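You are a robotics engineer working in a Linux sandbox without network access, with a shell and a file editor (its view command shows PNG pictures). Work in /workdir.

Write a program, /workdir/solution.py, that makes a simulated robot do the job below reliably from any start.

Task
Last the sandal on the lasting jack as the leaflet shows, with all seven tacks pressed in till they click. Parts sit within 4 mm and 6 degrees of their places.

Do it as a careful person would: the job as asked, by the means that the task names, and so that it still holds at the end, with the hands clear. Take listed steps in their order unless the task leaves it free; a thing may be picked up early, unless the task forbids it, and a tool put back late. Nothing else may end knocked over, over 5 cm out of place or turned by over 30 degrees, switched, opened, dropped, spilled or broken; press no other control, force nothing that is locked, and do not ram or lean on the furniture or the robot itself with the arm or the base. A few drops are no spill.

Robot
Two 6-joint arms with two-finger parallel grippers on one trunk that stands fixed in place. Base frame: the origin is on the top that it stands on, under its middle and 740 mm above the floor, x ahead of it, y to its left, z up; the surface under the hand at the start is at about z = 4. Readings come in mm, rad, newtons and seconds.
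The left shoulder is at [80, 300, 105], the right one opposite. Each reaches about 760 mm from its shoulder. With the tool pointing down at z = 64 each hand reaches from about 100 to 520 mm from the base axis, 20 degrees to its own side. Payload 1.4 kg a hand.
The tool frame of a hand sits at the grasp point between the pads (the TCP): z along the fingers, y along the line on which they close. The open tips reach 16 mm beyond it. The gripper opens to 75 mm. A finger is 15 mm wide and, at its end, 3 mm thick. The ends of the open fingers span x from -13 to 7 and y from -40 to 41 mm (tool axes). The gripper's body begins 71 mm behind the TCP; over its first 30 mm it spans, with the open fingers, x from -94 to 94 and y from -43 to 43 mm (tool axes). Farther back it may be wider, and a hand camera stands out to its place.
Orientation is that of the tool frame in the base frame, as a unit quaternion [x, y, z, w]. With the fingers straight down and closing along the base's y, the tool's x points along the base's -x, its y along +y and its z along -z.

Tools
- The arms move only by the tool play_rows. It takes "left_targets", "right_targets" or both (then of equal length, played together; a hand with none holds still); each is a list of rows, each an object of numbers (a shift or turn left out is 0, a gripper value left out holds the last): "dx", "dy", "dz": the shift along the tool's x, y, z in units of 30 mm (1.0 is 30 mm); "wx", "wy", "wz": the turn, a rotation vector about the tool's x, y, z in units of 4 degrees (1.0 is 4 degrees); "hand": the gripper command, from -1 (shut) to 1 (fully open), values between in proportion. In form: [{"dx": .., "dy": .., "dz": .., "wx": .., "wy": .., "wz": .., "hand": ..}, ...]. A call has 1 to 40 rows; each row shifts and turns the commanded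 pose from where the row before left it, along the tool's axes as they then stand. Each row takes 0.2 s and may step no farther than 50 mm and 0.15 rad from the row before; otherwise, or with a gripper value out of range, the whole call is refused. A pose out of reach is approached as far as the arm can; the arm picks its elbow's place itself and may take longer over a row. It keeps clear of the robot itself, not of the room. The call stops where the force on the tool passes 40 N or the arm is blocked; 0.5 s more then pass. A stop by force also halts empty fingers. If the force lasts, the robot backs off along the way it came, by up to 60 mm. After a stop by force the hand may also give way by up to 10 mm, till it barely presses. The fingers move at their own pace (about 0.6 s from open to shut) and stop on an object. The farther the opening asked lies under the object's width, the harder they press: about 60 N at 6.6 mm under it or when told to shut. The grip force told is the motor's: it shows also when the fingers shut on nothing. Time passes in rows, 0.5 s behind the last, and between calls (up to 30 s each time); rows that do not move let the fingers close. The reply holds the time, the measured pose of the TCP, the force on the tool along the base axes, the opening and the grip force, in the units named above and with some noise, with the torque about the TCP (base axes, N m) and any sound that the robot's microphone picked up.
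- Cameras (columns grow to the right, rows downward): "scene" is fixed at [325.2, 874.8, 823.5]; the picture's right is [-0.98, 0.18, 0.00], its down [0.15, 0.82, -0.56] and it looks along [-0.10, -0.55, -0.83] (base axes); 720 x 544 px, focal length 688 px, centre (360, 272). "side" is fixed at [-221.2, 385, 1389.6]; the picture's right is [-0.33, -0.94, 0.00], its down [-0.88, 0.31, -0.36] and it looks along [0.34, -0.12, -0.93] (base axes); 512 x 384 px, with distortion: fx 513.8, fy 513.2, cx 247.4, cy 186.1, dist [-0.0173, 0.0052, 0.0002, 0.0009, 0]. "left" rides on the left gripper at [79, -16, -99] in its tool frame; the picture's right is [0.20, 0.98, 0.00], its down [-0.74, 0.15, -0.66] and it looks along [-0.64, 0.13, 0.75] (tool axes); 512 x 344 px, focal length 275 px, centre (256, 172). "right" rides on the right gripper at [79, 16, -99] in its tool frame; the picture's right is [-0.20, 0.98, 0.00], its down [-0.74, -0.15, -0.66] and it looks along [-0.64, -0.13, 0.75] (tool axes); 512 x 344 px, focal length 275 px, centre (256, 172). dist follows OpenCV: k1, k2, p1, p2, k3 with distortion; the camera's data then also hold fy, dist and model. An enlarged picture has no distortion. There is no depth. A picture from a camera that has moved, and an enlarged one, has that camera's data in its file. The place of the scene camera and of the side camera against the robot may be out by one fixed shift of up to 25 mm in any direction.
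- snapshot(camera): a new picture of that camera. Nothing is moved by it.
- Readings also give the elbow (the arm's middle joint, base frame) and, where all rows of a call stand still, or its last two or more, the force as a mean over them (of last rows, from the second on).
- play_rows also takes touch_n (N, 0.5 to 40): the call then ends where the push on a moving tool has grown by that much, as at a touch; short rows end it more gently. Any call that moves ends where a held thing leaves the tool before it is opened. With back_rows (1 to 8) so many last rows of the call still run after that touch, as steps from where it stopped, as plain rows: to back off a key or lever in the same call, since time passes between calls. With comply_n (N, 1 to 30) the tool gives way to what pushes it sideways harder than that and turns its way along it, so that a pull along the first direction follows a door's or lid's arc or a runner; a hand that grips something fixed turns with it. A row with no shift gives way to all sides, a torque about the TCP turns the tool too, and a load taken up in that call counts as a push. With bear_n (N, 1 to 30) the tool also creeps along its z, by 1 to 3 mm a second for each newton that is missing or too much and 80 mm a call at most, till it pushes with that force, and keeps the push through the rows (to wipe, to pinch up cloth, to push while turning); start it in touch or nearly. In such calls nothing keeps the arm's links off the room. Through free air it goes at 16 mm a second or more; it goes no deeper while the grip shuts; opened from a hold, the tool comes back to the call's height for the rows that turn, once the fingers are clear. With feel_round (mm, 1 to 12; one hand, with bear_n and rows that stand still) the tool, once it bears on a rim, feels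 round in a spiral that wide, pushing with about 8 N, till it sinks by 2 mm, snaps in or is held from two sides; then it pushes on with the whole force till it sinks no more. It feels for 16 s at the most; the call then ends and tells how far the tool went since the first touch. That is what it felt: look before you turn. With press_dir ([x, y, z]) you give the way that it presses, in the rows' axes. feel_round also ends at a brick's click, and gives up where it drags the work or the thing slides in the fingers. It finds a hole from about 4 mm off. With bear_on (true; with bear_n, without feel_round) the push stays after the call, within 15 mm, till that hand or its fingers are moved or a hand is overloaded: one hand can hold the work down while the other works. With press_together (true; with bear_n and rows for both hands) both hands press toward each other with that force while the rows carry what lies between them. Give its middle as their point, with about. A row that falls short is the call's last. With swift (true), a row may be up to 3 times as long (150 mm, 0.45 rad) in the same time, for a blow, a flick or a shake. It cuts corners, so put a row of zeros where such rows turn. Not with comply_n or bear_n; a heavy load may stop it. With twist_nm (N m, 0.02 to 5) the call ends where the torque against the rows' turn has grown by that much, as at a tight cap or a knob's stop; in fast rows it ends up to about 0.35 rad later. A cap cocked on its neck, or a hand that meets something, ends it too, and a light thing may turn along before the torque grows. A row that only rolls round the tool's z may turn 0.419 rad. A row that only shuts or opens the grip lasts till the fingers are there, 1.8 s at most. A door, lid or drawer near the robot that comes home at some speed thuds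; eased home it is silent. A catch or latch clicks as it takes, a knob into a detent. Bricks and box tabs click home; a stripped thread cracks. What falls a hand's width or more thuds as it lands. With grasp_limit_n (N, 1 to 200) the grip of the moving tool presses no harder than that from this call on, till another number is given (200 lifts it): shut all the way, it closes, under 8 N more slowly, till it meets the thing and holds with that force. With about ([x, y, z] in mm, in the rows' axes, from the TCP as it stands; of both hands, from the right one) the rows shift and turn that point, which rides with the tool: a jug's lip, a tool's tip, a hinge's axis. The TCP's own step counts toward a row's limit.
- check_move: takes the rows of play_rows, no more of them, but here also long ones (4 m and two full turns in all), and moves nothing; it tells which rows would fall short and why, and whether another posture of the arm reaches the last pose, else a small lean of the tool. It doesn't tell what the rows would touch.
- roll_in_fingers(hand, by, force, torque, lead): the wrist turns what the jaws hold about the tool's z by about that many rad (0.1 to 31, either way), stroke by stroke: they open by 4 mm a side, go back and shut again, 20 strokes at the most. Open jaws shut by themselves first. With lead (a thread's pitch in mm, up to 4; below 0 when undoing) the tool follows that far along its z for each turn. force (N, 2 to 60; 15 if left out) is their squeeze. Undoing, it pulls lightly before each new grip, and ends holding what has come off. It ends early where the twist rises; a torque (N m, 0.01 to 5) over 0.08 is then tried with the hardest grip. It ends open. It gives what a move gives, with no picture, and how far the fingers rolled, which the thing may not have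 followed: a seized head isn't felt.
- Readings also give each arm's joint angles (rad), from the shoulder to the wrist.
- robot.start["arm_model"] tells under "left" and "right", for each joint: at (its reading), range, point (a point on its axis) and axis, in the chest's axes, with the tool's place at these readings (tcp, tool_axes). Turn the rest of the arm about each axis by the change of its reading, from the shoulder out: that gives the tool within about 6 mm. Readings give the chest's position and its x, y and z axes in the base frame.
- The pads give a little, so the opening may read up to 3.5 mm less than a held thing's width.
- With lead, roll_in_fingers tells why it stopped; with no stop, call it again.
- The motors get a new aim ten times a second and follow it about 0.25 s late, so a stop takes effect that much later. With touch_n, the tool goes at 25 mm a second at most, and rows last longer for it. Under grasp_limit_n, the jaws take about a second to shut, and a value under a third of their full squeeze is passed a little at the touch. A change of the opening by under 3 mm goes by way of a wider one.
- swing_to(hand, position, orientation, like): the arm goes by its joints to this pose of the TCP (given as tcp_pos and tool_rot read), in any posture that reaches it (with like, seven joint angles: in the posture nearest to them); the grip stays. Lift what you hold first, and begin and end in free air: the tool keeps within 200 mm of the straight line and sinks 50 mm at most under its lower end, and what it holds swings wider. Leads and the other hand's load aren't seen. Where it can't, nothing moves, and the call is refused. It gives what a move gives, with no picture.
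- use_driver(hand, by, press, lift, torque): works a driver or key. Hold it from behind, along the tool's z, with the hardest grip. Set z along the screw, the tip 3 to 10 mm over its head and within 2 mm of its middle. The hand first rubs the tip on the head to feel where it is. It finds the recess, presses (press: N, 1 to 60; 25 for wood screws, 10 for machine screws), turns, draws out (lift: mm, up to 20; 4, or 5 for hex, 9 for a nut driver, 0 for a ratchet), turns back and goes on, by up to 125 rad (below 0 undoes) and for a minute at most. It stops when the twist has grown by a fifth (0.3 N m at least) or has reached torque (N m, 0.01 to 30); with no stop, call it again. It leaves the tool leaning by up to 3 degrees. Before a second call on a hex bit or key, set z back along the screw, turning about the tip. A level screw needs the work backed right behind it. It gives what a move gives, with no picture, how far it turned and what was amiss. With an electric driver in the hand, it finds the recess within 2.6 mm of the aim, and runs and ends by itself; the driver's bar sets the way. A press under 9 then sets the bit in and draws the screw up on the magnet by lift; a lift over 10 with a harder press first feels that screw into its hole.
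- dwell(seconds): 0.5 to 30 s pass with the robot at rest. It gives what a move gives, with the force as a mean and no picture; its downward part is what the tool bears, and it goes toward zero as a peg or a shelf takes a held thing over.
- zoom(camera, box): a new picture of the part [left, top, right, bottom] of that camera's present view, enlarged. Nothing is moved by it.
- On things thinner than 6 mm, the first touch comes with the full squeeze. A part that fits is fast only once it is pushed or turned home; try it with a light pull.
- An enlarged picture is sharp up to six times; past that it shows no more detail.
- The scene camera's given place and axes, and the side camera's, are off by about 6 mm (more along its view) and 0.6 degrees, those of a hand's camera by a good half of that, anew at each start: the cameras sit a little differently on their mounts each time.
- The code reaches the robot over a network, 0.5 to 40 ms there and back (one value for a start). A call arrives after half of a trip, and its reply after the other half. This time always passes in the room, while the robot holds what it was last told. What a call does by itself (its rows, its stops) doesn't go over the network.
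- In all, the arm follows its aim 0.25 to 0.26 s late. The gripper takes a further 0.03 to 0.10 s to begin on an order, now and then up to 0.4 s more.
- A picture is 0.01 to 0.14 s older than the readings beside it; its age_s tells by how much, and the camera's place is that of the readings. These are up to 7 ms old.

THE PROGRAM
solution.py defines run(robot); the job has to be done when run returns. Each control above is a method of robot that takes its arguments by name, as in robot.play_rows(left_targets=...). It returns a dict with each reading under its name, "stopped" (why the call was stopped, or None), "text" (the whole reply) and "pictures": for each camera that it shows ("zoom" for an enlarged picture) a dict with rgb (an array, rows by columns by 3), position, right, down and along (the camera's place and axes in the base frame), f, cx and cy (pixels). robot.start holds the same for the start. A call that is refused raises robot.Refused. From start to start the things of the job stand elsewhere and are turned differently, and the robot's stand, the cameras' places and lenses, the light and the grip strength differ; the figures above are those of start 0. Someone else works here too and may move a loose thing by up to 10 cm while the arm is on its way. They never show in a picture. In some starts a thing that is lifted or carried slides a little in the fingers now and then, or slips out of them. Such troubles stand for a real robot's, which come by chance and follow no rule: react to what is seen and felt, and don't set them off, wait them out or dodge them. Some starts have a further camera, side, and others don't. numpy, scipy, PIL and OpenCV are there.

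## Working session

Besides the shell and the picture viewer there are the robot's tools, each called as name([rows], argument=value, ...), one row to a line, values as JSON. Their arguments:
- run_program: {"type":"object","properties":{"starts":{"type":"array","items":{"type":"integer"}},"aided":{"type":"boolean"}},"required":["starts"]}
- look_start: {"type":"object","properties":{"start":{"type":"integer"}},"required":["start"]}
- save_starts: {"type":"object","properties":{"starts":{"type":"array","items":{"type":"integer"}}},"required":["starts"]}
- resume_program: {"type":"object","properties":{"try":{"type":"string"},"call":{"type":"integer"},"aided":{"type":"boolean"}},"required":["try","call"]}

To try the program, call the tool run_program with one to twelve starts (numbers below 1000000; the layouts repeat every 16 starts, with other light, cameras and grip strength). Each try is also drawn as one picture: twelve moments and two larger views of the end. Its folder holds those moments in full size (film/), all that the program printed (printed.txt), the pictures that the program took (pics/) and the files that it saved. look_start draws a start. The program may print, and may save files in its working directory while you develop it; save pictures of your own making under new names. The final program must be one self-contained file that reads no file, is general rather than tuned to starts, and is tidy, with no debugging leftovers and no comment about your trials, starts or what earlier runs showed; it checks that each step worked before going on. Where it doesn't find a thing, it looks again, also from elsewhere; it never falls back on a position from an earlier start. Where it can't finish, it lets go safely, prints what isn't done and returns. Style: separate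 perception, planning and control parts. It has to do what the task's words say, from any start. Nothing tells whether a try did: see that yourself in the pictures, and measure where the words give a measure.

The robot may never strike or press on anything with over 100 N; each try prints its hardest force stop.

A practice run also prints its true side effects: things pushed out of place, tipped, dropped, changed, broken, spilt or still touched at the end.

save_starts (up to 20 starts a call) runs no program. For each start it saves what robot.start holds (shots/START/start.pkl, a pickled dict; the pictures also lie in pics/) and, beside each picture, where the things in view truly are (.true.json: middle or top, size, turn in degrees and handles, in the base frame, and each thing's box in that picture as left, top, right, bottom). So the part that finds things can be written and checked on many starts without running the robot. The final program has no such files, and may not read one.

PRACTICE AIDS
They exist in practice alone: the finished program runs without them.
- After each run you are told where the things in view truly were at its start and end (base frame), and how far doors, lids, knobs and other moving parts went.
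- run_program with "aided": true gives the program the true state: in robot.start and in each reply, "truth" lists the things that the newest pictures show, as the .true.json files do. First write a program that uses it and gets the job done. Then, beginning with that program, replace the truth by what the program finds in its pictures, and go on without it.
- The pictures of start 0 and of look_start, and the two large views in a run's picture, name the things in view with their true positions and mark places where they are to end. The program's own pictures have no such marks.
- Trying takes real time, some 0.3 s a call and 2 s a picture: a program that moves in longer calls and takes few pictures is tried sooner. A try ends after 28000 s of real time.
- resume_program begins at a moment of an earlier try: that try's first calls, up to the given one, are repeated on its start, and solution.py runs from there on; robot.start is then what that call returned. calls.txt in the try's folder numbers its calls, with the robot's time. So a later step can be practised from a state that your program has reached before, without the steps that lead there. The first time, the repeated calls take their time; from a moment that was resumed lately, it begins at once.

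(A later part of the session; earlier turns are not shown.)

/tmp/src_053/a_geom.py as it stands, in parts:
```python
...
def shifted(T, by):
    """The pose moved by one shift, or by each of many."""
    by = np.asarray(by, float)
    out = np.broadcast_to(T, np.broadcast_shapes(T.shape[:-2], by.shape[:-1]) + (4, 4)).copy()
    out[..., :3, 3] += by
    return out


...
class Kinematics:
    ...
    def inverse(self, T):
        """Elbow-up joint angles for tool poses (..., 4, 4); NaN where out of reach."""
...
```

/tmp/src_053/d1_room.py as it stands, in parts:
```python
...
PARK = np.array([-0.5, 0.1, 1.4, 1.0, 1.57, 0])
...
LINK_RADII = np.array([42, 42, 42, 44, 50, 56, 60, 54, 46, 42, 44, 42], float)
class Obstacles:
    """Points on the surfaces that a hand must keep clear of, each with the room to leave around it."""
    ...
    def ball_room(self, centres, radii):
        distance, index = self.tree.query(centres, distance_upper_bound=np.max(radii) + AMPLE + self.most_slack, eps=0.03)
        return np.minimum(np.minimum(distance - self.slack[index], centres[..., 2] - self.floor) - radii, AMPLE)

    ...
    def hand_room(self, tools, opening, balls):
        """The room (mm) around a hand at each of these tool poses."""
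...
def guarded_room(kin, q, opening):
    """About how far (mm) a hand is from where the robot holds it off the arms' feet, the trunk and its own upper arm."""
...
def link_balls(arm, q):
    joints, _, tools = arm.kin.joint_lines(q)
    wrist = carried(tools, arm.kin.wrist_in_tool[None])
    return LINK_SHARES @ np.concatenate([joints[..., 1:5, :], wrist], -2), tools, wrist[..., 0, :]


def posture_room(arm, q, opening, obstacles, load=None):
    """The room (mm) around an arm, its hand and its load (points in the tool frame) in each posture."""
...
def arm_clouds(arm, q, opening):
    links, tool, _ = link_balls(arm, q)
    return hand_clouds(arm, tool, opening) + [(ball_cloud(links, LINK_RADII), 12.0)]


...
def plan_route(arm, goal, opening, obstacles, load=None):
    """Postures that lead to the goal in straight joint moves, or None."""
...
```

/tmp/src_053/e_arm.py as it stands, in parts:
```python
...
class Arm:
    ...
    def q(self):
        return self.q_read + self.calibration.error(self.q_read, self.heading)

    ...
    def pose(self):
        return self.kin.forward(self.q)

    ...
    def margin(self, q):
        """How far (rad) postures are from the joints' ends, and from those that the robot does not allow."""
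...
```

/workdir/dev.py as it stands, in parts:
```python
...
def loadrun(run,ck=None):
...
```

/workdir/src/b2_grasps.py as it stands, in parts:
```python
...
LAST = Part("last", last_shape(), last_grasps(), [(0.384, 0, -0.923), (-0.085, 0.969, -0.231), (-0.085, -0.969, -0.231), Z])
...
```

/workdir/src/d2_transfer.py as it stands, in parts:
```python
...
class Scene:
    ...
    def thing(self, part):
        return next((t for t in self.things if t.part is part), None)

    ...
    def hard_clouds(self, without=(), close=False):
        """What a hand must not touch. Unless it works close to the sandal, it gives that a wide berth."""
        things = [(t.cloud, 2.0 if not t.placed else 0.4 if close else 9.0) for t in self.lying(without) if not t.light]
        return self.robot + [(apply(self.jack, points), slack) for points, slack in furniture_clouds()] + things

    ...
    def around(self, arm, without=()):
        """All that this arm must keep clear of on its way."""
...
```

run_program(starts=[87,108,86,88,89,91,95,81])

```text
start 87: the program ran to its end; ended at 495 s after 190 calls; force stops 0; side effects: none; picture: runs/054_start87/film.png
truly, at the start (base frame, mm): flat-soled last middle [458.0, -125.0, 28.0], turned -108.0 degrees; punched insole middle [402.0, -144.0, 15.0], turned -89.0 degrees; short shank middle [428.0, -124.0, 16.0], turned 180.0 degrees; pink vamp strap middle [351.0, -193.0, 18.0], turned 1.0 degrees; glitter toe band middle [226.0, -153.0, 16.0], turned -159.0 degrees; gold heel piece middle [172.0, 26.0, 14.0], turned 8.0 degrees; lasting tack middle [185.0, -72.0, 6.0], turned -68.0 degrees; lasting tack middle [177.0, -148.0, 6.0], turned 22.0 degrees; lasting tack middle [78.0, 112.0, 6.0],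 turned 24.0 degrees; lasting tack middle [450.0, 103.0, 6.0], turned 68.0 degrees; lasting tack middle [138.0, 264.0, 6.0], turned -89.0 degrees; lasting tack middle [410.0, 246.0, 6.0], turned -102.0 degrees; lasting tack middle [379.0, 53.0, 6.0], turned 88.0 degrees; jewel stud middle [438.0, -394.0, 22.0], turned 0.0 degrees; bent shank middle [258.0, -372.0, 35.0], turned 0.0 degrees; tall silver strap middle [470.0, -462.0, 34.0], turned 0.0 degrees
truly, at the end (base frame, mm): flat-soled last middle [278.0, -28.0, 103.0], turned -90.0 degrees; punched insole middle [400.0, -145.0, 15.0], turned -86.0 degrees; short shank middle [430.0, -125.0, 14.0], turned 179.0 degrees; pink vamp strap middle [117.0, -49.0, 12.0], turned 19.0 degrees; glitter toe band middle [226.0, -153.0, 16.0], turned -159.0 degrees; gold heel piece middle [116.0, 38.0, 14.0], turned 9.0 degrees; lasting tack middle [185.0, -72.0, 6.0], turned -68.0 degrees; lasting tack middle [177.0, -148.0, 6.0], turned 22.0 degrees; lasting tack middle [78.0, 112.0, 6.0], turned 24.0 degrees; lasting tack middle [450.0, 103.0, 6.0], turned 68.0 degrees; lasting tack middle [138.0, 264.0, 6.0], turned -89.0 degrees; lasting tack middle [410.0, 246.0, 6.0], turned -102.0 degrees; lasting tack middle [379.0, 53.0, 6.0], turned 88.0 degrees; green hose plug middle [538.0, 610.0, 8.0], turned -90.0 degrees; bent shank middle [258.0, -372.0, 35.0], turned 0.0 degrees; jewel stud middle [438.0, -394.0, 22.0], turned 0.0 degrees
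GAVE UP the right arm finds no free route

start 108: the program ran to its end; ended at 1347 s after 840 calls; force stops 0; side effects: none; picture: runs/054_start108/film.png
truly, at the start (base frame, mm): flat-soled last middle [534.0, 186.0, 29.0], turned -105.0 degrees; punched insole middle [413.0, -143.0, 15.0], turned -90.0 degrees; short shank middle [420.0, 43.0, 1.0], turned -17.0 degrees; pink vamp strap middle [167.0, -79.0, 12.0], turned -87.0 degrees; glitter toe band middle [193.0, 70.0, 16.0], turned 94.0 degrees; gold heel piece middle [314.0, 294.0, 14.0], turned -119.0 degrees; lasting tack middle [254.0, -107.0, 6.0], turned -147.0 degrees; lasting tack middle [315.0, 130.0, 6.0], turned -148.0 degrees; lasting tack middle [385.0, 184.0, 13.0], turned -143.0 degrees; lasting tack middle [500.0, 0.0, 6.0], turned 102.0 degrees; lasting tack middle [224.0, 266.0, 13.0], turned 53.0 degrees; lasting tack middle [206.0, 310.0, 6.0], turned 97.0 degrees; lasting tack middle [168.0, 211.0, 6.0], turned -11.0 degrees; jewel stud middle [438.0, -394.0, 22.0], turned 0.0 degrees; tall silver strap middle [470.0, -462.0, 34.0], turned 0.0 degrees; left footbed middle [311.0, -454.0, 33.0], turned 0.0 degrees
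truly, at the end (base frame, mm): flat-soled last middle [278.0, -28.0, 103.0], turned -90.0 degrees; punched insole middle [278.0, -27.0, 137.0], turned -90.0 degrees; short shank middle [278.0, -1.0, 140.0], turned -90.0 degrees; pink vamp strap middle [278.0, -55.0, 114.0], turned -91.0 degrees; glitter toe band middle [277.0, -101.0, 122.0], turned -91.0 degrees; gold heel piece middle [277.0, 63.0, 126.0], turned -86.0 degrees; lasting tack middle [253.0, -100.0, 139.0], turned 128.0 degrees; lasting tack middle [301.0, -100.0, 139.0], turned 142.0 degrees; lasting tack middle [277.0, -126.0, 137.0], turned 150.0 degrees; lasting tack middle [262.0, 51.0, 140.0], turned -3.0 degrees; lasting tack middle [294.0, 51.0, 140.0], turned -133.0 degrees; lasting tack middle [305.0, -55.0, 139.0], turned 99.0 degrees; lasting tack middle [251.0, -55.0, 139.0], turned -12.0 degrees; padded heel pin middle [498.0, -546.0, 33.0], turned 0.0 degrees; jewel stud middle [438.0, -394.0, 22.0], turned 0.0 degrees; left footbed middle [311.0, -454.0, 33.0], turned 0.0 degrees
DONE

start 86: the program ran to its end; ended at 1821 s after 1137 calls; force stops 0; side effects: none; picture: runs/054_start86/film.png
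truly, at the start (base frame, mm): flat-soled last middle [423.0, 127.0, 56.0], turned -90.0 degrees; punched insole middle [413.0, -143.0, 15.0], turned -90.0 degrees; short shank middle [333.0, -18.0, 1.0], turned -94.0 degrees; pink vamp strap middle [292.0, -116.0, 14.0], turned 157.0 degrees; glitter toe band middle [247.0, -94.0, 16.0], turned -119.0 degrees; gold heel piece middle [126.0, 201.0, 14.0], turned -40.0 degrees; lasting tack middle [491.0, 29.0, 6.0], turned -154.0 degrees; lasting tack middle [175.0, 60.0, 6.0], turned -174.0 degrees; lasting tack middle [86.0, -80.0, 6.0], turned -27.0 degrees; lasting tack middle [348.0, 113.0, 6.0], turned 103.0 degrees; lasting tack middle [265.0, 315.0, 6.0], turned 150.0 degrees; lasting tack middle [464.0, 275.0, 6.0], turned 139.0 degrees; lasting tack middle [117.0, 114.0, 6.0], turned -50.0 degrees; jewel stud middle [438.0, -394.0, 22.0], turned 0.0 degrees; bent shank middle [258.0, -372.0, 35.0], turned 0.0 degrees; tall silver strap middle [470.0, -462.0, 34.0], turned 0.0 degrees
truly, at the end (base frame, mm): flat-soled last middle [278.0, -28.0, 103.0], turned -90.0 degrees; punched insole middle [278.0, -28.0, 137.0], turned -90.0 degrees; short shank middle [278.0, -1.0, 140.0], turned -90.0 degrees; pink vamp strap middle [278.0, -55.0, 114.0], turned -90.0 degrees; glitter toe band middle [278.0, -101.0, 122.0], turned -90.0 degrees; gold heel piece middle [279.0, 63.0, 126.0], turned -90.0 degrees; lasting tack middle [278.0, -126.0, 137.0], turned 2.0 degrees; lasting tack middle [305.0, -55.0, 139.0], turned 139.0 degrees; lasting tack middle [262.0, 51.0, 140.0], turned 105.0 degrees; lasting tack middle [294.0, 51.0, 140.0], turned -27.0 degrees; lasting tack middle [251.0, -55.0, 139.0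], turned 8.0 degrees; lasting tack middle [254.0, -100.0, 139.0], turned 47.0 degrees; lasting tack middle [302.0, -100.0, 139.0], turned 96.0 degrees; padded heel pin middle [498.0, -546.0, 33.0], turned 0.0 degrees; left footbed middle [311.0, -454.0, 33.0], turned 0.0 degrees; jewel stud middle [438.0, -394.0, 22.0], turned 0.0 degrees
DONE

start 88: the program ran to its end; ended at 1211 s after 736 calls; force stops 0; side effects: none; picture: runs/054_start88/film.png
truly, at the start (base frame, mm): flat-soled last middle [470.0, 287.0, 27.0], turned 4.0 degrees; punched insole middle [413.0, -143.0, 15.0], turned -90.0 degrees; short shank middle [444.0, -75.0, 14.0], turned 54.0 degrees; pink vamp strap middle [317.0, -123.0, 12.0], turned 158.0 degrees; glitter toe band middle [124.0, -33.0, 16.0], turned -111.0 degrees; gold heel piece middle [175.0, 88.0, 14.0], turned 71.0 degrees; lasting tack middle [377.0, 219.0, 6.0], turned -88.0 degrees; lasting tack middle [376.0, 91.0, 6.0], turned 20.0 degrees; lasting tack middle [488.0, 50.0, 6.0], turned -4.0 degrees; lasting tack middle [193.0, 16.0, 6.0], turned -10.0 degrees; lasting tack middle [76.0, 110.0, 6.0], turned 57.0 degrees; lasting tack middle [360.0, 33.0, 6.0], turned 72.0 degrees; lasting tack middle [192.0, -76.0, 6.0], turned -169.0 degrees; jewel stud middle [438.0, -394.0, 22.0], turned 0.0 degrees; tall silver strap middle [470.0, -462.0, 34.0], turned 0.0 degrees; left footbed middle [311.0, -454.0, 33.0], turned 0.0 degrees
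truly, at the end (base frame, mm): flat-soled last middle [277.0, -28.0, 103.0], turned -91.0 degrees; punched insole middle [278.0, -27.0, 137.0], turned -91.0 degrees; short shank middle [278.0, 0.0, 140.0], turned 89.0 degrees; pink vamp strap middle [277.0, -55.0, 114.0], turned -91.0 degrees; glitter toe band middle [276.0, -99.0, 122.0], turned -91.0 degrees; gold heel piece middle [278.0, 63.0, 126.0], turned -90.0 degrees; lasting tack middle [276.0, -126.0, 137.0], turned 26.0 degrees; lasting tack middle [250.0, -55.0, 139.0], turned 90.0 degrees; lasting tack middle [301.0, -100.0, 139.0], turned -176.0 degrees; lasting tack middle [294.0, 51.0, 140.0], turned 98.0 degrees; lasting tack middle [253.0, -100.0, 140.0], turned -169.0 degrees; lasting tack middle [304.0, -55.0, 139.0], turned -177.0 degrees; lasting tack middle [262.0, 51.0, 140.0], turned 135.0 degrees; padded heel pin middle [498.0, -546.0, 33.0], turned 0.0 degrees; jewel stud middle [438.0, -394.0, 22.0], turned 0.0 degrees; left footbed middle [311.0, -454.0, 33.0], turned 0.0 degrees
DONE

start 89: the program ran to its end; ended at 1374 s after 786 calls; force stops 0; side effects: none; picture: runs/054_start89/film.png
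truly, at the start (base frame, mm): flat-soled last middle [423.0, 227.0, 56.0], turned -90.0 degrees; punched insole middle [413.0, -43.0, 15.0], turned -90.0 degrees; short shank middle [373.0, -71.0, 1.0], turned 77.0 degrees; pink vamp strap middle [201.0, -121.0, 12.0], turned 7.0 degrees; glitter toe band middle [235.0, -21.0, 16.0], turned -65.0 degrees; gold heel piece middle [286.0, 378.0, 14.0], turned 179.0 degrees; lasting tack middle [494.0, 205.0, 6.0], turned -92.0 degrees; lasting tack middle [212.0, 385.0, 6.0], turned 151.0 degrees; lasting tack middle [342.0, 404.0, 6.0], turned -155.0 degrees; lasting tack middle [182.0, 82.0, 6.0], turned -39.0 degrees; lasting tack middle [93.0, 86.0, 6.0], turned -135.0 degrees; lasting tack middle [127.0, 411.0, 6.0], turned 20.0 degrees; lasting tack middle [136.0, 154.0, 6.0], turned -107.0 degrees; jewel stud middle [438.0, -294.0, 22.0], turned 0.0 degrees; tall silver strap middle [470.0, -362.0, 34.0], turned 0.0 degrees; left footbed middle [311.0, -354.0, 33.0], turned 0.0 degrees
truly, at the end (base frame, mm): flat-soled last middle [279.0, 72.0, 103.0], turned -90.0 degrees; punched insole middle [279.0, 72.0, 137.0], turned -90.0 degrees; short shank middle [278.0, 99.0, 140.0], turned 90.0 degrees; pink vamp strap middle [279.0, 44.0, 114.0], turned -90.0 degrees; glitter toe band middle [279.0, 0.0, 122.0], turned -89.0 degrees; gold heel piece middle [277.0, 164.0, 126.0], turned -88.0 degrees; lasting tack middle [262.0, 151.0, 141.0], turned -5.0 degrees; lasting tack middle [306.0, 45.0, 139.0], turned 31.0 degrees; lasting tack middle [252.0, 45.0, 139.0], turned 2.0 degrees; lasting tack middle [255.0, 0.0, 139.0], turned 26.0 degrees; lasting tack middle [294.0, 151.0, 140.0], turned -4.0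 degrees; lasting tack middle [279.0, -26.0, 137.0], turned -127.0 degrees; lasting tack middle [303.0, 0.0, 139.0], turned 57.0 degrees; pegged heel middle [495.0, -518.0, 26.0], turned 0.0 degrees; left slotted sole middle [311.0, -465.0, 33.0], turned 0.0 degrees; tall silver strap middle [470.0, -362.0, 34.0], turned 0.0 degrees
DONE

start 91: the program ran to its end; ended at 1266 s after 818 calls; force stops 0; side effects: none; picture: runs/054_start91/film.png
truly, at the start (base frame, mm): flat-soled last middle [372.0, 384.0, 27.0], turned 74.0 degrees; punched insole middle [415.0, -154.0, 15.0], turned -85.0 degrees; short shank middle [388.0, 162.0, 14.0], turned -33.0 degrees; pink vamp strap middle [361.0, -77.0, 18.0], turned -2.0 degrees; glitter toe band middle [123.0, -21.0, 16.0], turned -52.0 degrees; gold heel piece middle [159.0, 226.0, 14.0], turned -6.0 degrees; lasting tack middle [235.0, -77.0, 6.0], turned 22.0 degrees; lasting tack middle [311.0, -175.0, 6.0], turned -68.0 degrees; lasting tack middle [392.0, 4.0, 6.0], turned 23.0 degrees; lasting tack middle [445.0, 51.0, 6.0], turned -151.0 degrees; lasting tack middle [523.0, -10.0, 6.0], turned 175.0 degrees; lasting tack middle [511.0, 145.0, 6.0], turned -13.0 degrees; lasting tack middle [181.0, -110.0, 6.0], turned -142.0 degrees; jewel stud middle [438.0, -394.0, 22.0], turned 0.0 degrees; bent shank middle [258.0, -372.0, 35.0], turned 0.0 degrees; tall silver strap middle [470.0, -462.0, 34.0], turned 0.0 degrees
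truly, at the end (base frame, mm): flat-soled last middle [277.0, -28.0, 103.0], turned -91.0 degrees; punched insole middle [277.0, -29.0, 137.0], turned -91.0 degrees; short shank middle [277.0, -2.0, 140.0], turned 89.0 degrees; pink vamp strap middle [276.0, -55.0, 114.0], turned -91.0 degrees; glitter toe band middle [275.0, -101.0, 122.0], turned -92.0 degrees; gold heel piece middle [278.0, 63.0, 127.0], turned -91.0 degrees; lasting tack middle [252.0, -100.0, 139.0], turned 86.0 degrees; lasting tack middle [300.0, -100.0, 139.0], turned 102.0 degrees; lasting tack middle [303.0, -55.0, 140.0], turned 152.0 degrees; lasting tack middle [262.0, 51.0, 140.0], turned -23.0 degrees; lasting tack middle [276.0, -126.0, 138.0], turned 119.0 degrees; lasting tack middle [294.0, 51.0, 140.0], turned 43.0 degrees; lasting tack middle [249.0, -55.0, 139.0], turned 174.0 degrees; tall silver strap middle [470.0, -462.0, 34.0], turned 0.0 degrees; padded heel pin middle [498.0, -546.0, 33.0], turned 0.0 degrees; left footbed middle [311.0, -454.0, 33.0], turned 0.0 degrees
DONE

start 95: the program ran to its end; ended at 1259 s after 811 calls; force stops 0; side effects: none; picture: runs/054_start95/film.png
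truly, at the start (base frame, mm): flat-soled last middle [509.0, 267.0, 29.0], turned -90.0 degrees; punched insole middle [410.0, -148.0, 15.0], turned -91.0 degrees; short shank middle [394.0, -156.0, 18.0], turned 171.0 degrees; pink vamp strap middle [138.0, -115.0, 12.0], turned -54.0 degrees; glitter toe band middle [424.0, -325.0, 16.0], turned -119.0 degrees; gold heel piece middle [159.0, 299.0, 14.0], turned -114.0 degrees; lasting tack middle [287.0, 129.0, 6.0], turned -139.0 degrees; lasting tack middle [281.0, -158.0, 6.0], turned 32.0 degrees; lasting tack middle [460.0, 88.0, 6.0], turned -164.0 degrees; lasting tack middle [397.0, 54.0, 6.0], turned -7.0 degrees; lasting tack middle [370.0, -10.0, 6.0], turned 81.0 degrees; lasting tack middle [465.0, 55.0, 6.0], turned 101.0 degrees; lasting tack middle [403.0, 95.0, 6.0], turned 23.0 degrees; jewel stud middle [438.0, -394.0, 22.0], turned 0.0 degrees; bent shank middle [258.0, -372.0, 35.0], turned 0.0 degrees; tall silver strap middle [470.0, -462.0, 34.0], turned 0.0 degrees
truly, at the end (base frame, mm): flat-soled last middle [278.0, -28.0, 103.0], turned -90.0 degrees; punched insole middle [279.0, -27.0, 137.0], turned -90.0 degrees; short shank middle [278.0, 0.0, 140.0], turned 90.0 degrees; pink vamp strap middle [279.0, -55.0, 114.0], turned -90.0 degrees; glitter toe band middle [278.0, -100.0, 122.0], turned -90.0 degrees; gold heel piece middle [277.0, 64.0, 126.0], turned -90.0 degrees; lasting tack middle [278.0, -126.0, 137.0], turned 55.0 degrees; lasting tack middle [305.0, -55.0, 139.0], turned -147.0 degrees; lasting tack middle [262.0, 51.0, 140.0], turned -170.0 degrees; lasting tack middle [254.0, -100.0, 139.0], turned 178.0 degrees; lasting tack middle [302.0, -100.0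, 139.0], turned -173.0 degrees; lasting tack middle [294.0, 51.0, 140.0], turned -6.0 degrees; lasting tack middle [251.0, -55.0, 139.0], turned 55.0 degrees; tall silver strap middle [470.0, -462.0, 34.0], turned 0.0 degrees; padded heel pin middle [498.0, -546.0, 33.0], turned 0.0 degrees; left footbed middle [311.0, -454.0, 33.0], turned 0.0 degrees
DONE

start 81: the program ran to its end; ended at 721 s after 305 calls; force stops 0; side effects: jack vamp is still touched; picture: runs/054_start81/film.png
truly, at the start (base frame, mm): flat-soled last middle [373.0, 177.0, 56.0], turned -90.0 degrees; punched insole middle [367.0, -91.0, 15.0], turned -92.0 degrees; short shank middle [256.0, -132.0, 1.0], turned -35.0 degrees; pink vamp strap middle [276.0, -283.0, 20.0], turned -86.0 degrees; glitter toe band middle [283.0, 25.0, 21.0], turned -164.0 degrees; gold heel piece middle [149.0, 357.0, 14.0], turned -177.0 degrees; lasting tack middle [454.0, 202.0, 6.0], turned 164.0 degrees; lasting tack middle [129.0, 75.0, 6.0], turned 5.0 degrees; lasting tack middle [289.0, 177.0, 6.0], turned 165.0 degrees; lasting tack middle [220.0, 314.0, 6.0], turned 106.0 degrees; lasting tack middle [449.0, 153.0, 6.0], turned 43.0 degrees; lasting tack middle [91.0, 81.0, 6.0], turned -156.0 degrees; lasting tack middle [174.0, -73.0, 6.0], turned -165.0 degrees; jewel stud middle [388.0, -344.0, 22.0], turned 0.0 degrees; tall silver strap middle [420.0, -412.0, 34.0], turned 0.0 degrees; low glitter strap middle [474.0, -412.0, 25.0], turned 0.0 degrees
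truly, at the end (base frame, mm): flat-soled last middle [228.0, 22.0, 103.0], turned -90.0 degrees; punched insole middle [227.0, 22.0, 137.0], turned -91.0 degrees; short shank middle [228.0, 49.0, 140.0], turned 90.0 degrees; pink vamp strap middle [406.0, -533.0, 217.0], turned 151.0 degrees; glitter toe band middle [283.0, 25.0, 21.0], turned -164.0 degrees; gold heel piece middle [149.0, 357.0, 14.0], turned -177.0 degrees; lasting tack middle [454.0, 202.0, 6.0], turned 164.0 degrees; lasting tack middle [129.0, 75.0, 6.0], turned 5.0 degrees; lasting tack middle [289.0, 177.0, 6.0], turned 165.0 degrees; lasting tack middle [220.0, 314.0, 6.0], turned 106.0 degrees; lasting tack middle [449.0, 153.0, 6.0], turned 43.0 degrees; lasting tack middle [91.0, 81.0, 6.0], turned -156.0 degrees; lasting tack middle [468.0, 313.0, 6.0], turned -9.0 degrees; tall silver strap middle [420.0, -412.0, 34.0], turned 0.0 degrees; low glitter strap middle [474.0, -412.0, 25.0], turned 0.0 degrees; left slotted sole middle [261.0, -515.0, 33.0], turned 0.0 degrees
GAVE UP there is no room to lay the vamp strap down
```

```bash
cd /workdir; grep -l BUG runs/054_*/log.txt; for r in 87 81; do echo == $r; grep -h "STEP\|TROUBLE\|TEXT\|ASIDE\|HAND\|RAKE\|LOST\|PICK\|LAY\|may reach" runs/054_start$r/log.txt | grep -v "heard: snap" | cut -c1-170 | sed 's/ *cpu *[0-9]*|/|/' | awk '{k=$0; sub(/^ *[0-9]+ +[0-9]+s\|/,"",k); if (k!=p) print; p=k}'; done
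```

```text
runs/054_start86/log.txt
== 87
  36   58s| STEP last None 0
  66  192s| SET ASIDE heel piece
  66  192s| PICK heel piece left width 57.9 open 75.0 cost 0.00+0.01 [-0.03  0.03 -1.  ]
  73  221s| TROUBLE the heel piece is not where it was
  73  221s| STEP last None 0
 103  299s| TROUBLE the left arm finds no free route
 103  299s| STEP last None 0
 103  299s| PICK last left width 34.7 open 41.7 cost 8.60+3.84 [ 0.36 -0.47 -0.81]
 111  334s| TROUBLE the left hand is held up
 112  336s| STEP last None 1
 112  336s| SET ASIDE insole
 112  336s| SET ASIDE vamp strap
 113  354s| PICK vamp strap right width 1.8 open 25.8 cost 0.40+0.00 [ 0.48  0.03 -0.88]
 123  367s| LAY vamp strap [142.74 -37.76  12.  ]
 134  398s| TROUBLE no hand can get at the insole
 134  398s| STEP last None 2
 134  398s| SET ASIDE insole
 135  407s| PICK insole left width 52.2 open 59.2 cost 1.13+2.18 [ 0.07 -0.5  -0.87]
 141  422s| TROUBLE no hand can get at the insole
 141  422s| STEP last None 3
 142  434s| PICK last right width 35.3 open 42.3 cost 8.82+3.78 [ 0.66  0.21 -0.72]
 189  482s| STEP insole None 0
 189  482s| TROUBLE the right arm finds no free route
== 81
  36   60s| STEP last None 0
  77  254s| SET ASIDE shank
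  77  254s| PICK shank right width 16.0 open 40.0 cost 0.14+1.32 [ 0.52 -0.37 -0.77]
  89  288s| LAY shank [120.65 -11.08   1.55]
  97  303s| SET ASIDE tack
  98  321s| PICK tack left width 11.9 open 35.9 cost 0.19+1.02 [ 0.17 -0.64 -0.74]
 108  334s| LAY tack [471.58 308.57   5.93]
 115  348s| STEP last None 0
 115  348s| PICK last left width 52.1 open 75.0 cost 0.18+0.22 [-0.   -0.5  -0.87]
 146  393s| STEP insole None 0
 175  477s| PICK insole right width 53.3 open 75.0 cost 0.00+0.29 [ 0.07  0.49 -0.87]
 202  517s| STEP shank None 0
 203  524s| PICK shank left width 16.0 open 40.0 cost 0.01+0.12 [ 0.06 -0.41 -0.91]
 238  558s| STEP vamp strap None 0
 239  565s| PICK vamp strap right width 3.0 open 27.0 cost 1.09+1.12 [ 0.19 -0.33 -0.93]
 247  580s| SET ASIDE vamp strap
 247  580s| TROUBLE there is no room to lay the vamp strap down
 253  593s| STEP vamp strap None 1
 253  593s| SET ASIDE vamp strap
 253  593s| TROUBLE there is no room to lay the vamp strap down
 258  604s| STEP vamp strap None 2
 258  604s| SET ASIDE vamp strap
 258  604s| TROUBLE there is no room to lay the vamp strap down
 263  615s| STEP vamp strap None 3
 263  615s| SET ASIDE vamp strap
 263  615s| TROUBLE there is no room to lay the vamp strap down
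 268  626s| STEP vamp strap None 4
 268  626s| SET ASIDE vamp strap
 268  626s| TROUBLE there is no room to lay the vamp strap down
 273  636s| STEP vamp strap None 5
 273  636s| SET ASIDE vamp strap
 273  636s| TROUBLE there is no room to lay the vamp strap down
 278  647s| STEP vamp strap None 6
 278  647s| SET ASIDE vamp strap
 278  647s| TROUBLE there is no room to lay the vamp strap down
 283  658s| STEP vamp strap None 7
 283  658s| SET ASIDE vamp strap
 283  658s| TROUBLE there is no room to lay the vamp strap down
 288  669s| STEP vamp strap None 8
 288  669s| SET ASIDE vamp strap
 288  669s| TROUBLE there is no room to lay the vamp strap down
 293  682s| STEP vamp strap None 9
 293  682s| SET ASIDE vamp strap
 293  682s| TROUBLE there is no room to lay the vamp strap down
 298  699s| STEP vamp strap None 10
 298  699s| SET ASIDE vamp strap
 298  699s| TROUBLE there is no room to lay the vamp strap down
 303  711s| STEP vamp strap None 11
 303  711s| SET ASIDE vamp strap
 303  711s| TROUBLE there is no room to lay the vamp strap down
```

```bash
cd /workdir && grep -A25 BUG runs/054_start86/log.txt | cut -c1-170 | head -40; ./seg 054_start81 238 254 | cut -c1-190; grep "THING vamp" runs/054_start81/log.txt; ls runs/054_start81/ck
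```

```text
 307  580s cpu132| TROUBLE BUG Traceback (most recent call last):
  File "solution.py", line 3517, in do
    self.do_step(*self.steps_left()[0])
    ~~~~~~~~~~~~^^^^^^^^^^^^^^^^^^^^^^^
  File "solution.py", line 3500, in do_step
    mount(self.scene.thing(part))
    ~~~~~^^^^^^^^^^^^^^^^^^^^^^^^
  File "solution.py", line 3346, in mount_piece
    self.hang(thing)
    ~~~~~~~~~^^^^^^^
  File "solution.py", line 3303, in hang
    mounting.come_near()
    ~~~~~~~~~~~~~~~~~~^^
  File "solution.py", line 3139, in come_near
    self.measure_afresh(5, self.way[1])
    ~~~~~~~~~~~~~~~~~~~^^^^^^^^^^^^^^^^
  File "solution.py", line 3099, in measure_afresh
    for q in plan_watch(self.scene, watcher, (self.shape, self.base), focus, tools, self.base[:3, :3] @ self.along):
             ~~~~~~~~~~^^^^^^^^^^^^^^^^^^^^^^^^^^^^^^^^^^^^^^^^^^^^^^^^^^^^^^^^^^^^^^^^^^^^^^^^^^^^^^^^^^^^^^^^^^^^
  File "solution.py", line 2345, in plan_watch
    say("  watch", len(posts), round(cost(best), 2), [(base[1][:3, :3].T @ unit(arm.viewpoint(posts[k][0]).pose[:3, 3] - focus.mean(0))).round(1).tolist() for k in best],
                                     ~~~~^^^^^^
  File "solution.py", line 2340, in cost
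    first, then = own[0] + sum(seen[k][0] for k in order), own[1] + seen[order[-1]][1]
                                                                         ~~~~~^^^^
IndexError: tuple index out of range
--
 315  605s cpu133| TROUBLE BUG Traceback (most recent call last):
  File "solution.py", line 3517, in do
    self.do_step(*self.steps_left()[0])
    ~~~~~~~~~~~~^^^^^^^^^^^^^^^^^^^^^^^
  File "solution.py", line 3500, in do_step
    mount(self.scene.thing(part))
    ~~~~~^^^^^^^^^^^^^^^^^^^^^^^^
  File "solution.py", line 3346, in mount_piece
    self.hang(thing)
    ~~~~~~~~~^^^^^^^
  File "solution.py", line 3303, in hang
    mounting.come_near()
    ~~~~~~~~~~~~~~~~~~^^
 238| inspected 0.73 1.72 | 0.95 1.81 w0.92 [85.9 -0.1 4.9] [-0.1 0.2 1]
 238| verdict (0.43, 1.02) (0.65, 1.06)
 238| STEP vamp strap None 0
 238| verdict [296.3 47.4]
 239| PICK vamp strap right width 3 open 27 cost 1.09+1.12 [0.19 -0.33 -0.93]
 241| refit vamp strap 0.91 1 [0.2 1 -0.2] [-0.8 0.2 -0.6] [0.3 0.1 0.1]
 243| refit vamp strap 0.92 1.97 [-0.3 0.2 0.1] [-0.3 -0.3 -0] [0 0 0]
 245| shut vamp strap 2 28.7 for 3 [1.5 -0.6 1.7] [0.2 0.5 -0.1]
 247| in hand vamp strap 0.94 0.92 [0.2 -0.2 -0.1] [1.7 -0.3 2.1]
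 247| SET ASIDE vamp strap
 247| TROUBLE there is no room to lay the vamp strap down
 248| in hand vamp strap 0.97 0.92 [0.2 0.2 -0.4] [0.1 0 0.2]
 253| audit 0.76 [0.4 -0.7 1.5] [1 0.4 0.3] [0.3 0.2 2.3] [0.5 0.7 -0.4]
 253| inspected 0.90 1.10 | 0.85 1.65 w0.77 [-0.1 0.9 2.4] [1.9 -0.2 -1.2]
 253| audit insole 0.69 (1.60, 0.27)
 253| inspected 0.77 1.66 | 0.90 1.98 w0.86 [85.7 0.7 3.9] [-1.9 0.9 1.4]
 253| audit shank 0.62 (1.37, 0.36)
 253| STEP vamp strap None 1
 253| verdict [554.1 82.9]
 253| SET ASIDE vamp strap
 253| TROUBLE there is no room to lay the vamp strap down
 254| in hand vamp strap 0.93 0.91 [-0 -0 -0.3] [0.1 -0.2 0.1]
  77  254s cpu108|    THING vamp strap [ 277. -286.   19.] tilt 24 
 175  477s cpu152|    THING vamp strap [ 277. -286.   19.] tilt 24 
0077.pkl
0115.pkl
0124.pkl
0146.pkl
0175.pkl
0184.pkl
0202.pkl
0214.pkl
0238.pkl
0247.pkl
0253.pkl
0258.pkl
0263.pkl
0268.pkl
0273.pkl
0278.pkl
0283.pkl
0288.pkl
0293.pkl
0298.pkl
0303.pkl
0305.pkl
```

```bash
cd /workdir && ./seg 054_start87 60 190 | grep -v "found\|blind" | cut -c1-190 | awk '{k=$0; sub(/^ *[0-9]+\|/,"",k); if (k!=p) print; p=k}'; ls runs/054_start87/ck
```

```text
 66| examined shank [26 31 31] [36 22 45] 0.27 0.28
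 66| THING last [456 -116 25] tilt 57 
 66| THING insole [401 -134 13] tilt 3 
 66| THING heel piece [168 29 17] tilt 3 
 66| THING toe band [225 -150 14] tilt 12 
 66| THING vamp strap [351 -187 15] tilt 61 
 66| THING tack [177 -146 6] tilt 90 
 66| THING tack [69 114 5] tilt 90 
 66| THING tack [183 -69 5] tilt 89 
 66| THING tack [127 265 8] tilt 90 
 66| THING tack [374 60 5] tilt 89 
 66| THING tack [443 112 4] tilt 89 
 66| THING tack [400 254 6] tilt 90 
 66| STEP last None 0
 66| SET ASIDE heel piece
 66| PICK heel piece left width 57.9 open 75 cost 0.00+0.01 [-0.03 0.03 -1]
 69| refit heel piece 0.11 1 [-1.8 0.2 -0.8] [-1.6 0.6 -0.9] [0.5 0.3 0.8]
 73| examined heel piece [168 29 17] [98 35 23] 0.19 0.12
 73| TROUBLE the heel piece is not where it was
 73| STEP last None 0
 101| examined shank [568 215 29] [577 204 -3] 0.4 0.25
 103| TROUBLE the left arm finds no free route
 103| STEP last None 0
 103| PICK last left width 34.7 open 41.7 cost 8.60+3.84 [0.36 -0.47 -0.81]
 105| refit last 1 0.1 [1.5 -3.2 -0.2] [2.6 -0.8 2.2] [3.7 0 -0.1]
 107| refit last 0.93 0.55 [0.6 0.3 -0.7] [-0.3 3.1 -0] [-1.4 0 -0.7]
 111| TROUBLE the left hand is held up
 112| STEP last None 1
 112| SET ASIDE insole
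 112| SET ASIDE vamp strap
 113| PICK vamp strap right width 1.8 open 25.8 cost 0.40+0.00 [0.48 0.03 -0.88]
 115| refit vamp strap 0.93 0.89 [-2.1 1 0.2] [-1 1.2 -1.7] [-0.2 0.4 0.5]
 117| refit vamp strap 0.9 1.73 [0.1 -0.1 0.2] [-0 -0.1 0.2] [-0 0.1 -0]
 121| shut vamp strap 1.4 27.8 for 1.8 [0.1 -1.3 -0.7] [0.6 -0.6 0.5]
 123| in hand vamp strap 0.95 0.69 [-0.6 -1.1 -0.2] [0.6 -1.4 0.5]
 123| LAY vamp strap [142.74 -37.76 12]
 130| refit vamp strap 0.95 0.9 [-3.1 -2.1 -1.6] [1.8 -0.6 -3.7] [-0.7 0.5 0.5]
 134| examined insole [401 -134 13] [396 -136 13] 0.95 1.02
 134| TROUBLE no hand can get at the insole
 134| STEP last None 2
 134| SET ASIDE insole
 135| PICK insole left width 52.2 open 59.2 cost 1.13+2.18 [0.07 -0.5 -0.87]
 137| refit insole 0.77 0.42 [-1.2 -1.4 -2.1] [1.3 -1.4 -1.3] [-1.3 0.4 0]
 141| examined insole [395 -138 11] [395 -136 13] 0.86 0.95
 141| TROUBLE no hand can get at the insole
 141| STEP last None 3
 142| PICK last right width 35.3 open 42.3 cost 8.82+3.78 [0.66 0.21 -0.72]
 144| refit last 0.96 0.74 [-0.8 1.2 2.2] [-2 -2.5 -2] [-1.1 -1.1 0.4]
 146| refit last 0.96 1.45 [-0.7 0.5 0.7] [-0.4 -0.3 -0.2] [0.4 0.1 -0.4]
 152| shut last 35.5 54.2 for 35.3 [0.6 -1.3 -2] [0.3 0 -0]
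 154| in hand last 0.94 0.69 [2.2 2.3 -0.3] [0.4 0.7 0.5]
 155| watch 18 0.52 [[-0.3, -0.4, 0.9]] own 1.11
 158| measured 2 0.82 1.45 | 0.88 0.88 w0.88 base [-2.8 1 1.2] [-0.5 0.5 0.1] held [-1.4 -0.2 1.5] [-0.9 0.1 0.2] [1.1, 2.1, 0.5]
 169| measured 4 0.80 2.98 | 0.87 1.65 w0.85 base [0.1 0.1 0.4] [-0.1 0 -0.1] held [-0 -0.1 0.3] [-0.1 -0 0] [1.2, 2, 1]
 169| lined up [[1.3, 0.5, -1.3], [1.3, 0.2, -1.1]]
 174| measured 4 0.80 2.98 | 0.88 1.68 w0.88 base [-0.5 -0.5 0.1] [-0 -0.1 0.1] held [0.1 -0 -0.2] [0.1 0 0] [0.7, 2.4, 1.1]
 174| lined up [[0.8, 0.5, -0.9], [0.8, 0.3, -0.9]]
 178| measured 4 0.80 2.99 | 0.87 1.68 w0.86 base [0.5 0.6 -0.3] [0.1 -0 -0.1] held [-0 -0 0.2] [-0 0 -0] [1.4, 1.9, 0.8]
 178| lined up [[-0.1, -0.3, -0.6], [-0.1, -0.4, -0.7]]
 179| short [[-0, 0.7, 1.3], [-0, 0.8, 1.2]] [0.1 0.2 0.1] [0.3 0.8 -4.1]
 181| measured 4 0.80 2.98 | 0.86 0.80 w0.85 base [-0.4 0 0] [-0.2 0 0.1] held [-0 -0 0.1] [-0.1 -0 0] [1.4, 2.3, 0.7]
 181| threaded [[0.4, 0.7, 1.3], [0.4, 0.7, 1.2]]
 182| short [[0.6, 0.5, 0.6], [0.6, 0.4, 0.4]] [-0.2 0.3 -0.2] [1 0.3 -3.1]
 183| short [[0.1, 0.4, -0.1], [0.1, 0.4, -0.1]] [0.1 -0.1 -0] [1.6 0.1 -3.2]
 184| short [[-0, 1, -0.4], [-0, 0.8, -0.5]] [-0 0.1 -0.3] [0.7 -0.6 -5.4]
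 189| inspected 0.81 2.70 | 0.83 1.07 w0.77 [-53 0.3 135.2] [-1 0.5 -0]
 189| verdict 0.86 0.59
 189| STEP insole None 0
 189| TROUBLE the right arm finds no free route
 189| GAVE UP the right arm finds no free route
 190| real 876.48
0066.pkl
0073.pkl
0103.pkl
0111.pkl
0134.pkl
0141.pkl
0154.pkl
0189.pkl
0190.pkl
```

```bash
cd /workdir && python - <<'E'
from dev import *
job,V=loadrun('054_start87','0189')
s=job.scene
for a in job.arms: print(a.name,a.q,a.pose[:3,3],a.pose[:3,2],a.opening,a.parked,len(a.trail),a.margin(a.q))
a=job.arms[1]; o=job.arms[0]
ob=s.around(a)
print('room',posture_room(a,a.q[None],a.opening,ob), 'park vs other',posture_room(a,PARK[None],a.opening,Obstacles(arm_clouds(o,o.q,o.opening))), PARK)
print([bool(plan_route(a,PARK,a.opening,ob)) for _ in range(3)])
print('left', [bool(plan_route(o,PARK,o.opening,s.around(o))) for _ in range(2)])
links, tools, wrist = link_balls(a, a.q[None])
print(ob.hand_room(tools,a.opening,a.balls), ob.ball_room(links[:, 3:], LINK_RADII[3:] + 6))
print('hard only',posture_room(a,a.q[None],a.opening,Obstacles(s.hard_clouds())), posture_room(a,a.q[None],a.opening,Obstacles(s.hard_clouds(close=True))))
print(s.thing(LAST).pose, inv(s.thing(LAST).pose)@a.pose)
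print(a.kin.ranges if hasattr(a.kin,'ranges') else '')
E
sed -n 180,192p runs/054_start87/calls.txt; sed -n '/def margin/,/def /p;/def may_reach/,/def /p' src/e_arm.py; grep -n "^PARK\|^LEAST_MARGIN" src/*.py
```

```text
left [ 0.36 -0.26  1.77  1.28  1.04  0.95] [240.01 107.71 241.04] [ 0.11 -0.58 -0.81] 75.0 False 0 0.2898728388496665
right [ 1.63  0.15  2.91 -1.44  2.93 -1.51] [217.2  -84.16 119.33] [ 0.96  0.27 -0.  ] 57.2 False 0 0.04764158563610632
room [3.22] park vs other [20.] [-0.5   0.1   1.4   1.    1.57  0.  ]
[False, False, False]
left [True, True]
[3.22] [[20.   20.   20.   20.   20.   20.   20.   20.   17.48]]
hard only [3.22] [6.92]
[[  0.03   1.     0.03 274.33]
 [ -1.     0.03  -0.01  92.31]
 [ -0.01  -0.03   1.   137.09]
 [  0.     0.     0.     1.  ]] [[  0.97   0.    -0.25 175.11]
 [  0.25   0.02   0.97 -61.45]
 [  0.01  -1.     0.02 -16.84]
 [  0.     0.     0.     1.  ]]

180 473.3 s zoom
181 473.3 s zoom
182 475.5 s play_rows
183 477.2 s play_rows
184 478.6 s play_rows
185 479.3 s play_rows
186 480.2 s play_rows
187 482.3 s play_rows
188 482.3 s zoom
189 482.3 s zoom
190 495.4 s play_rows
    def margin(self, q):
        """How far (rad) postures are from the joints' ends, and from those that the robot does not allow."""
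        margin = np.array(self.kin.margin(q - self.calibration.values[:6]))
        folded = (margin > 0) & ((q[..., 2] > 2.0) | (np.abs(q[..., 0]) > 1.5))
        if folded.any():
            room = guarded_room(self.kin, q[folded], 20) - 60 * np.maximum(q[folded][:, 2] - 2.45, 0)
            margin[folded] = np.minimum(margin[folded], LEAST_MARGIN + (room + 22) / 190)
        for barred in self.barred:
            margin = np.minimum(margin, joint_span(q, barred) / 200 - 0.1)
        return margin

    def hold(self, thing, in_hand=None):
    def may_reach(self, tool, opening):
        """Asks the robot about a tool pose close to its own body, and bars the posture if it is refused."""
        q = self.kin.inverse(tool)
        if guarded_room(self.kin, q, opening) > 30:
            return True
        if abs(opening - self.opening) > 3:
            self.grip(opening)
        rows = self.rows([self.kin.forward(q - self.calibration.error(q) + self.bias)])
        allowed = "no clear posture" not in self.robot.check_move(**{self.name + "_targets": rows})["text"]
        self.barred += [q] * (not allowed)
        say("  may reach", self.name, tool[:3, 3].round(), allowed)  #D
        return allowed

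    def paced(self, postures, step):
src/d1_room.py:8:LEAST_MARGIN = 0.04
src/d1_room.py:9:PARK = np.array([-0.5, 0.1, 1.4, 1.0, 1.57, 0])
```

```bash
cd /workdir && python - <<'E'
from dev import *
job,V=loadrun('054_start87','0189')
s=job.scene
a=job.arms[1]; o=job.arms[0]
ob=s.around(a); T=a.pose
print(len(a.barred), a.kin.base, a.kin.margin(a.q), guarded_room(a.kin,a.q,20))
for name,way in (('Z',Z),('-z',-T[:3,2]),('-Y',-Y),('+Y',Y),('-X',-X)):
    for by in (10,25,60,120):
        q=a.kin.inverse(shifted(T,way*by)); print(name,by,q,'m %.2f'%a.margin(q),'room',posture_room(a,q[None],a.opening,ob), 'guard',guarded_room(a.kin,q,20))
for k in range(6):
    for d in (-0.3,0.3):
        q=a.q+np.eye(6)[k]*d*np.array([.1,.3,1])[:,None]; print(k,d,a.margin(q),posture_room(a,q,a.opening,ob))
E
sed -n '/^def guarded_room/,/^def /p;/^def link_balls/,/^def /p' src/d1_room.py; sed -n '/    def inverse/,/def /p' src/a_geom.py
```

```text
0 [  60.  -300.    64.1] 0.02859921098851048 60.17959636966037
Z 10 [ 1.63  0.08  2.9  -1.35  2.93 -1.51] m 0.05 room [6.39] guard 66.21395271481339
Z 25 [ 1.63 -0.03  2.88 -1.22  2.93 -1.51] m 0.05 room [-0.73] guard 76.08645652609508
Z 60 [ 1.63 -0.23  2.81 -0.96  2.93 -1.51] m 0.05 room [3.83] guard 95.11907425986723
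Z 120 [ 1.63 -0.44  2.65 -0.58  2.92 -1.51] m 0.05 room [9.31] guard 128.70336537854857
-z 10 [ 1.68  0.14  2.91 -1.41  2.97 -1.5 ] m 0.00 room [6.1] guard 56.39571351785057
-z 25 [ 1.75  0.1   2.92 -1.33  3.04 -1.45] m -0.07 room [2.36] guard 47.40914107964221
-z 60 [1.92 0.46 2.31 1.78 3.07 1.42] m -0.27 room [-28.48] guard 24.653548565000065
-z 120 [2.19 0.52 2.25 1.9  2.8  1.55] m -0.40 room [-14.55] guard 11.06085213979398
-Y 10 [ 1.64  0.12  2.95 -1.45  2.93 -1.51] m 0.04 room [3.49] guard 66.03087696217827
-Y 25 [ 1.64  0.08  3.   -1.46  2.94 -1.51] m 0.04 room [4.09] guard 60.73347749887216
-Y 60 [ 1.66 -0.05  3.14 -1.45  2.95 -1.5 ] m -0.09 room [-17.15] guard 39.968116906580846
-Y 120 [ 1.72 -1.01  3.3  -0.63  3.01 -1.48] m -0.25 room [-48.12] guard 1.7140307483637258
+Y 10 [ 1.63  0.18  2.87 -1.42  2.93 -1.51] m 0.05 room [-0.06] guard 54.76621307977638
+Y 25 [ 1.63  0.22  2.81 -1.4   2.92 -1.51] m 0.05 room [-8.43] guard 47.76258796738102
+Y 60 [ 1.62  0.3   2.67 -1.35  2.91 -1.51] m 0.06 room [-27.09] guard 37.55802578343304
+Y 120 [ 1.61  0.44  2.41 -1.24  2.91 -1.52] m 0.07 room [-24.77] guard 43.983184176064924
-X 10 [ 1.68  0.15  2.9  -1.41  2.97 -1.5 ] m 0.00 room [3.83] guard 54.557322508929985
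-X 25 [ 1.75  0.13  2.89 -1.33  3.04 -1.45] m -0.07 room [-0.93] guard 44.50879321534613
-X 60 [1.9  0.49 2.24 1.78 3.09 1.38] m -0.28 room [-37.47] guard 15.442723053145642
-X 120 [2.13 0.6  2.11 1.97 2.86 1.54] m -0.46 room [-21.92] guard -11.413970354107413
0 -0.3 [0.05 0.05 0.05] [3.34 3.55 4.45]
0 0.3 [ 0.05  0.05 -0.  ] [  3.65   1.86 -23.79]
1 -0.3 [0.05 0.05 0.05] [ 8.49  3.67 -0.92]
1 0.3 [0.05 0.05 0.05] [ -1.65  -2.21 -15.88]
2 -0.3 [0.05 0.05 0.05] [  4.66   2.23 -23.59]
2 0.3 [ 0.05  0.05 -0.16] [ -0.4    1.17 -31.46]
3 -0.3 [ 0.05  0.04 -0.17] [4.98 7.89 0.86]
3 0.3 [0.05 0.05 0.05] [ 1.45 -1.67 -2.45]
4 -0.3 [0.08 0.13 0.13] [2.87 2.16 4.32]
4 0.3 [ 0.02 -0.04 -0.25] [  3.57   3.2  -10.56]
5 -0.3 [0.05 0.05 0.05] [4.25 5.65 2.68]
5 0.3 [0.05 0.05 0.05] [ 1.58 -1.08 -2.39]
def guarded_room(kin, q, opening):
    """About how far (mm) a hand is from where the robot holds it off the arms' feet, the trunk and its own upper arm."""
    def off_rod(a, b):
        share = np.clip(((balls - a) * (b - a)).sum(-1) / ((b - a) ** 2).sum(-1), 0, 1)
        return np.linalg.norm(balls - a - share[..., None] * (b - a), axis=-1)

    joints, _, tools = kin.joint_lines(q)
    balls = GUARDED_BALLS[:, :3].copy()
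    balls[:2, 1] += [-opening / 2, opening / 2]
    balls = carried(tools, balls)
    rooms = [off_rod(joints[..., 1:2, :], joints[..., 2:3, :]) - 27, off_rod(0 * Z, 40 * Z) - 45]
    for foot in (kin.base * [1, 1, 0], kin.base * [1, -1, 0]):
        rooms += [off_rod(foot, foot + 105 * Z) - 57, off_rod(foot - 68 * Y, foot + 68 * Y) - 59]
    return (np.min(rooms, 0) - GUARDED_BALLS[:, 3]).min(-1)


def link_balls(arm, q):
def link_balls(arm, q):
    joints, _, tools = arm.kin.joint_lines(q)
    wrist = carried(tools, arm.kin.wrist_in_tool[None])
    return LINK_SHARES @ np.concatenate([joints[..., 1:5, :], wrist], -2), tools, wrist[..., 0, :]


def posture_room(arm, q, opening, obstacles, load=None):
    def inverse(self, T):
        """Elbow-up joint angles for tool poses (..., 4, 4); NaN where out of reach."""
        T = inv(self.level) @ T
        R = T[..., :3, :3]
        wrist = R @ self.wrist_in_tool + T[..., :3, 3]
        flat = wrist - self.base
        yaw = np.arctan2(flat @ np.cross(Z, self.ahead), flat @ self.ahead)
        basis = np.column_stack([self.ahead, np.cross(Z, self.ahead), Z])
        rest = np.swapaxes(axis_rotations(Z, yaw), -1, -2) @ R @ self.tool[:3, :3].T
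        along = rest @ self.tool[:3, 2] @ basis
        own = self.tool[:3, 2] @ basis
        side = np.arcsin(np.clip(along[..., 1], -1, 1)) - math.asin(own[1])
        pitch = np.arctan2(-along[..., 0], -along[..., 2]) - math.atan2(-own[0], -own[2])
        swing = side * np.sign(np.cross(self.axes[4], self.tool[:3, 2]) @ basis[:, 1])
        done = axis_rotations(self.axes[1], pitch) @ axis_rotations(self.axes[4], swing)
        spin = np.swapaxes(done, -1, -2) @ rest @ self.tool[:3, 0]
        roll = np.arctan2(spin @ np.cross(self.axes[5], self.tool[:3, 0]), spin @ self.tool[:3, 0])
        upper, fore, hand = self.lengths
        r = np.hypot(flat[..., 0], flat[..., 1]) - hand * np.sin(self.slopes[2] + pitch) - self.shoulder[0]
        z = wrist[..., 2] - hand * np.cos(self.slopes[2] + pitch) - self.shoulder[1]
        with np.errstate(invalid="ignore"):
            bend = np.arccos((r * r + z * z - upper ** 2 - fore ** 2) / (2 * upper * fore))
        lift = np.arctan2(r, z) - np.arctan2(fore * np.sin(bend), upper + fore * np.cos(bend))
        d2, d3 = lift - self.slopes[0], bend - (self.slopes[1] - self.slopes[0])
        d4 = (pitch - d2 - d3 + self.at[3] + math.pi) % (2 * math.pi) - math.pi - self.at[3]
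        return self.at + np.stack([yaw * self.axes[0][2], d2, d3, d4, swing, roll], -1)

    def margin(self, q):
```

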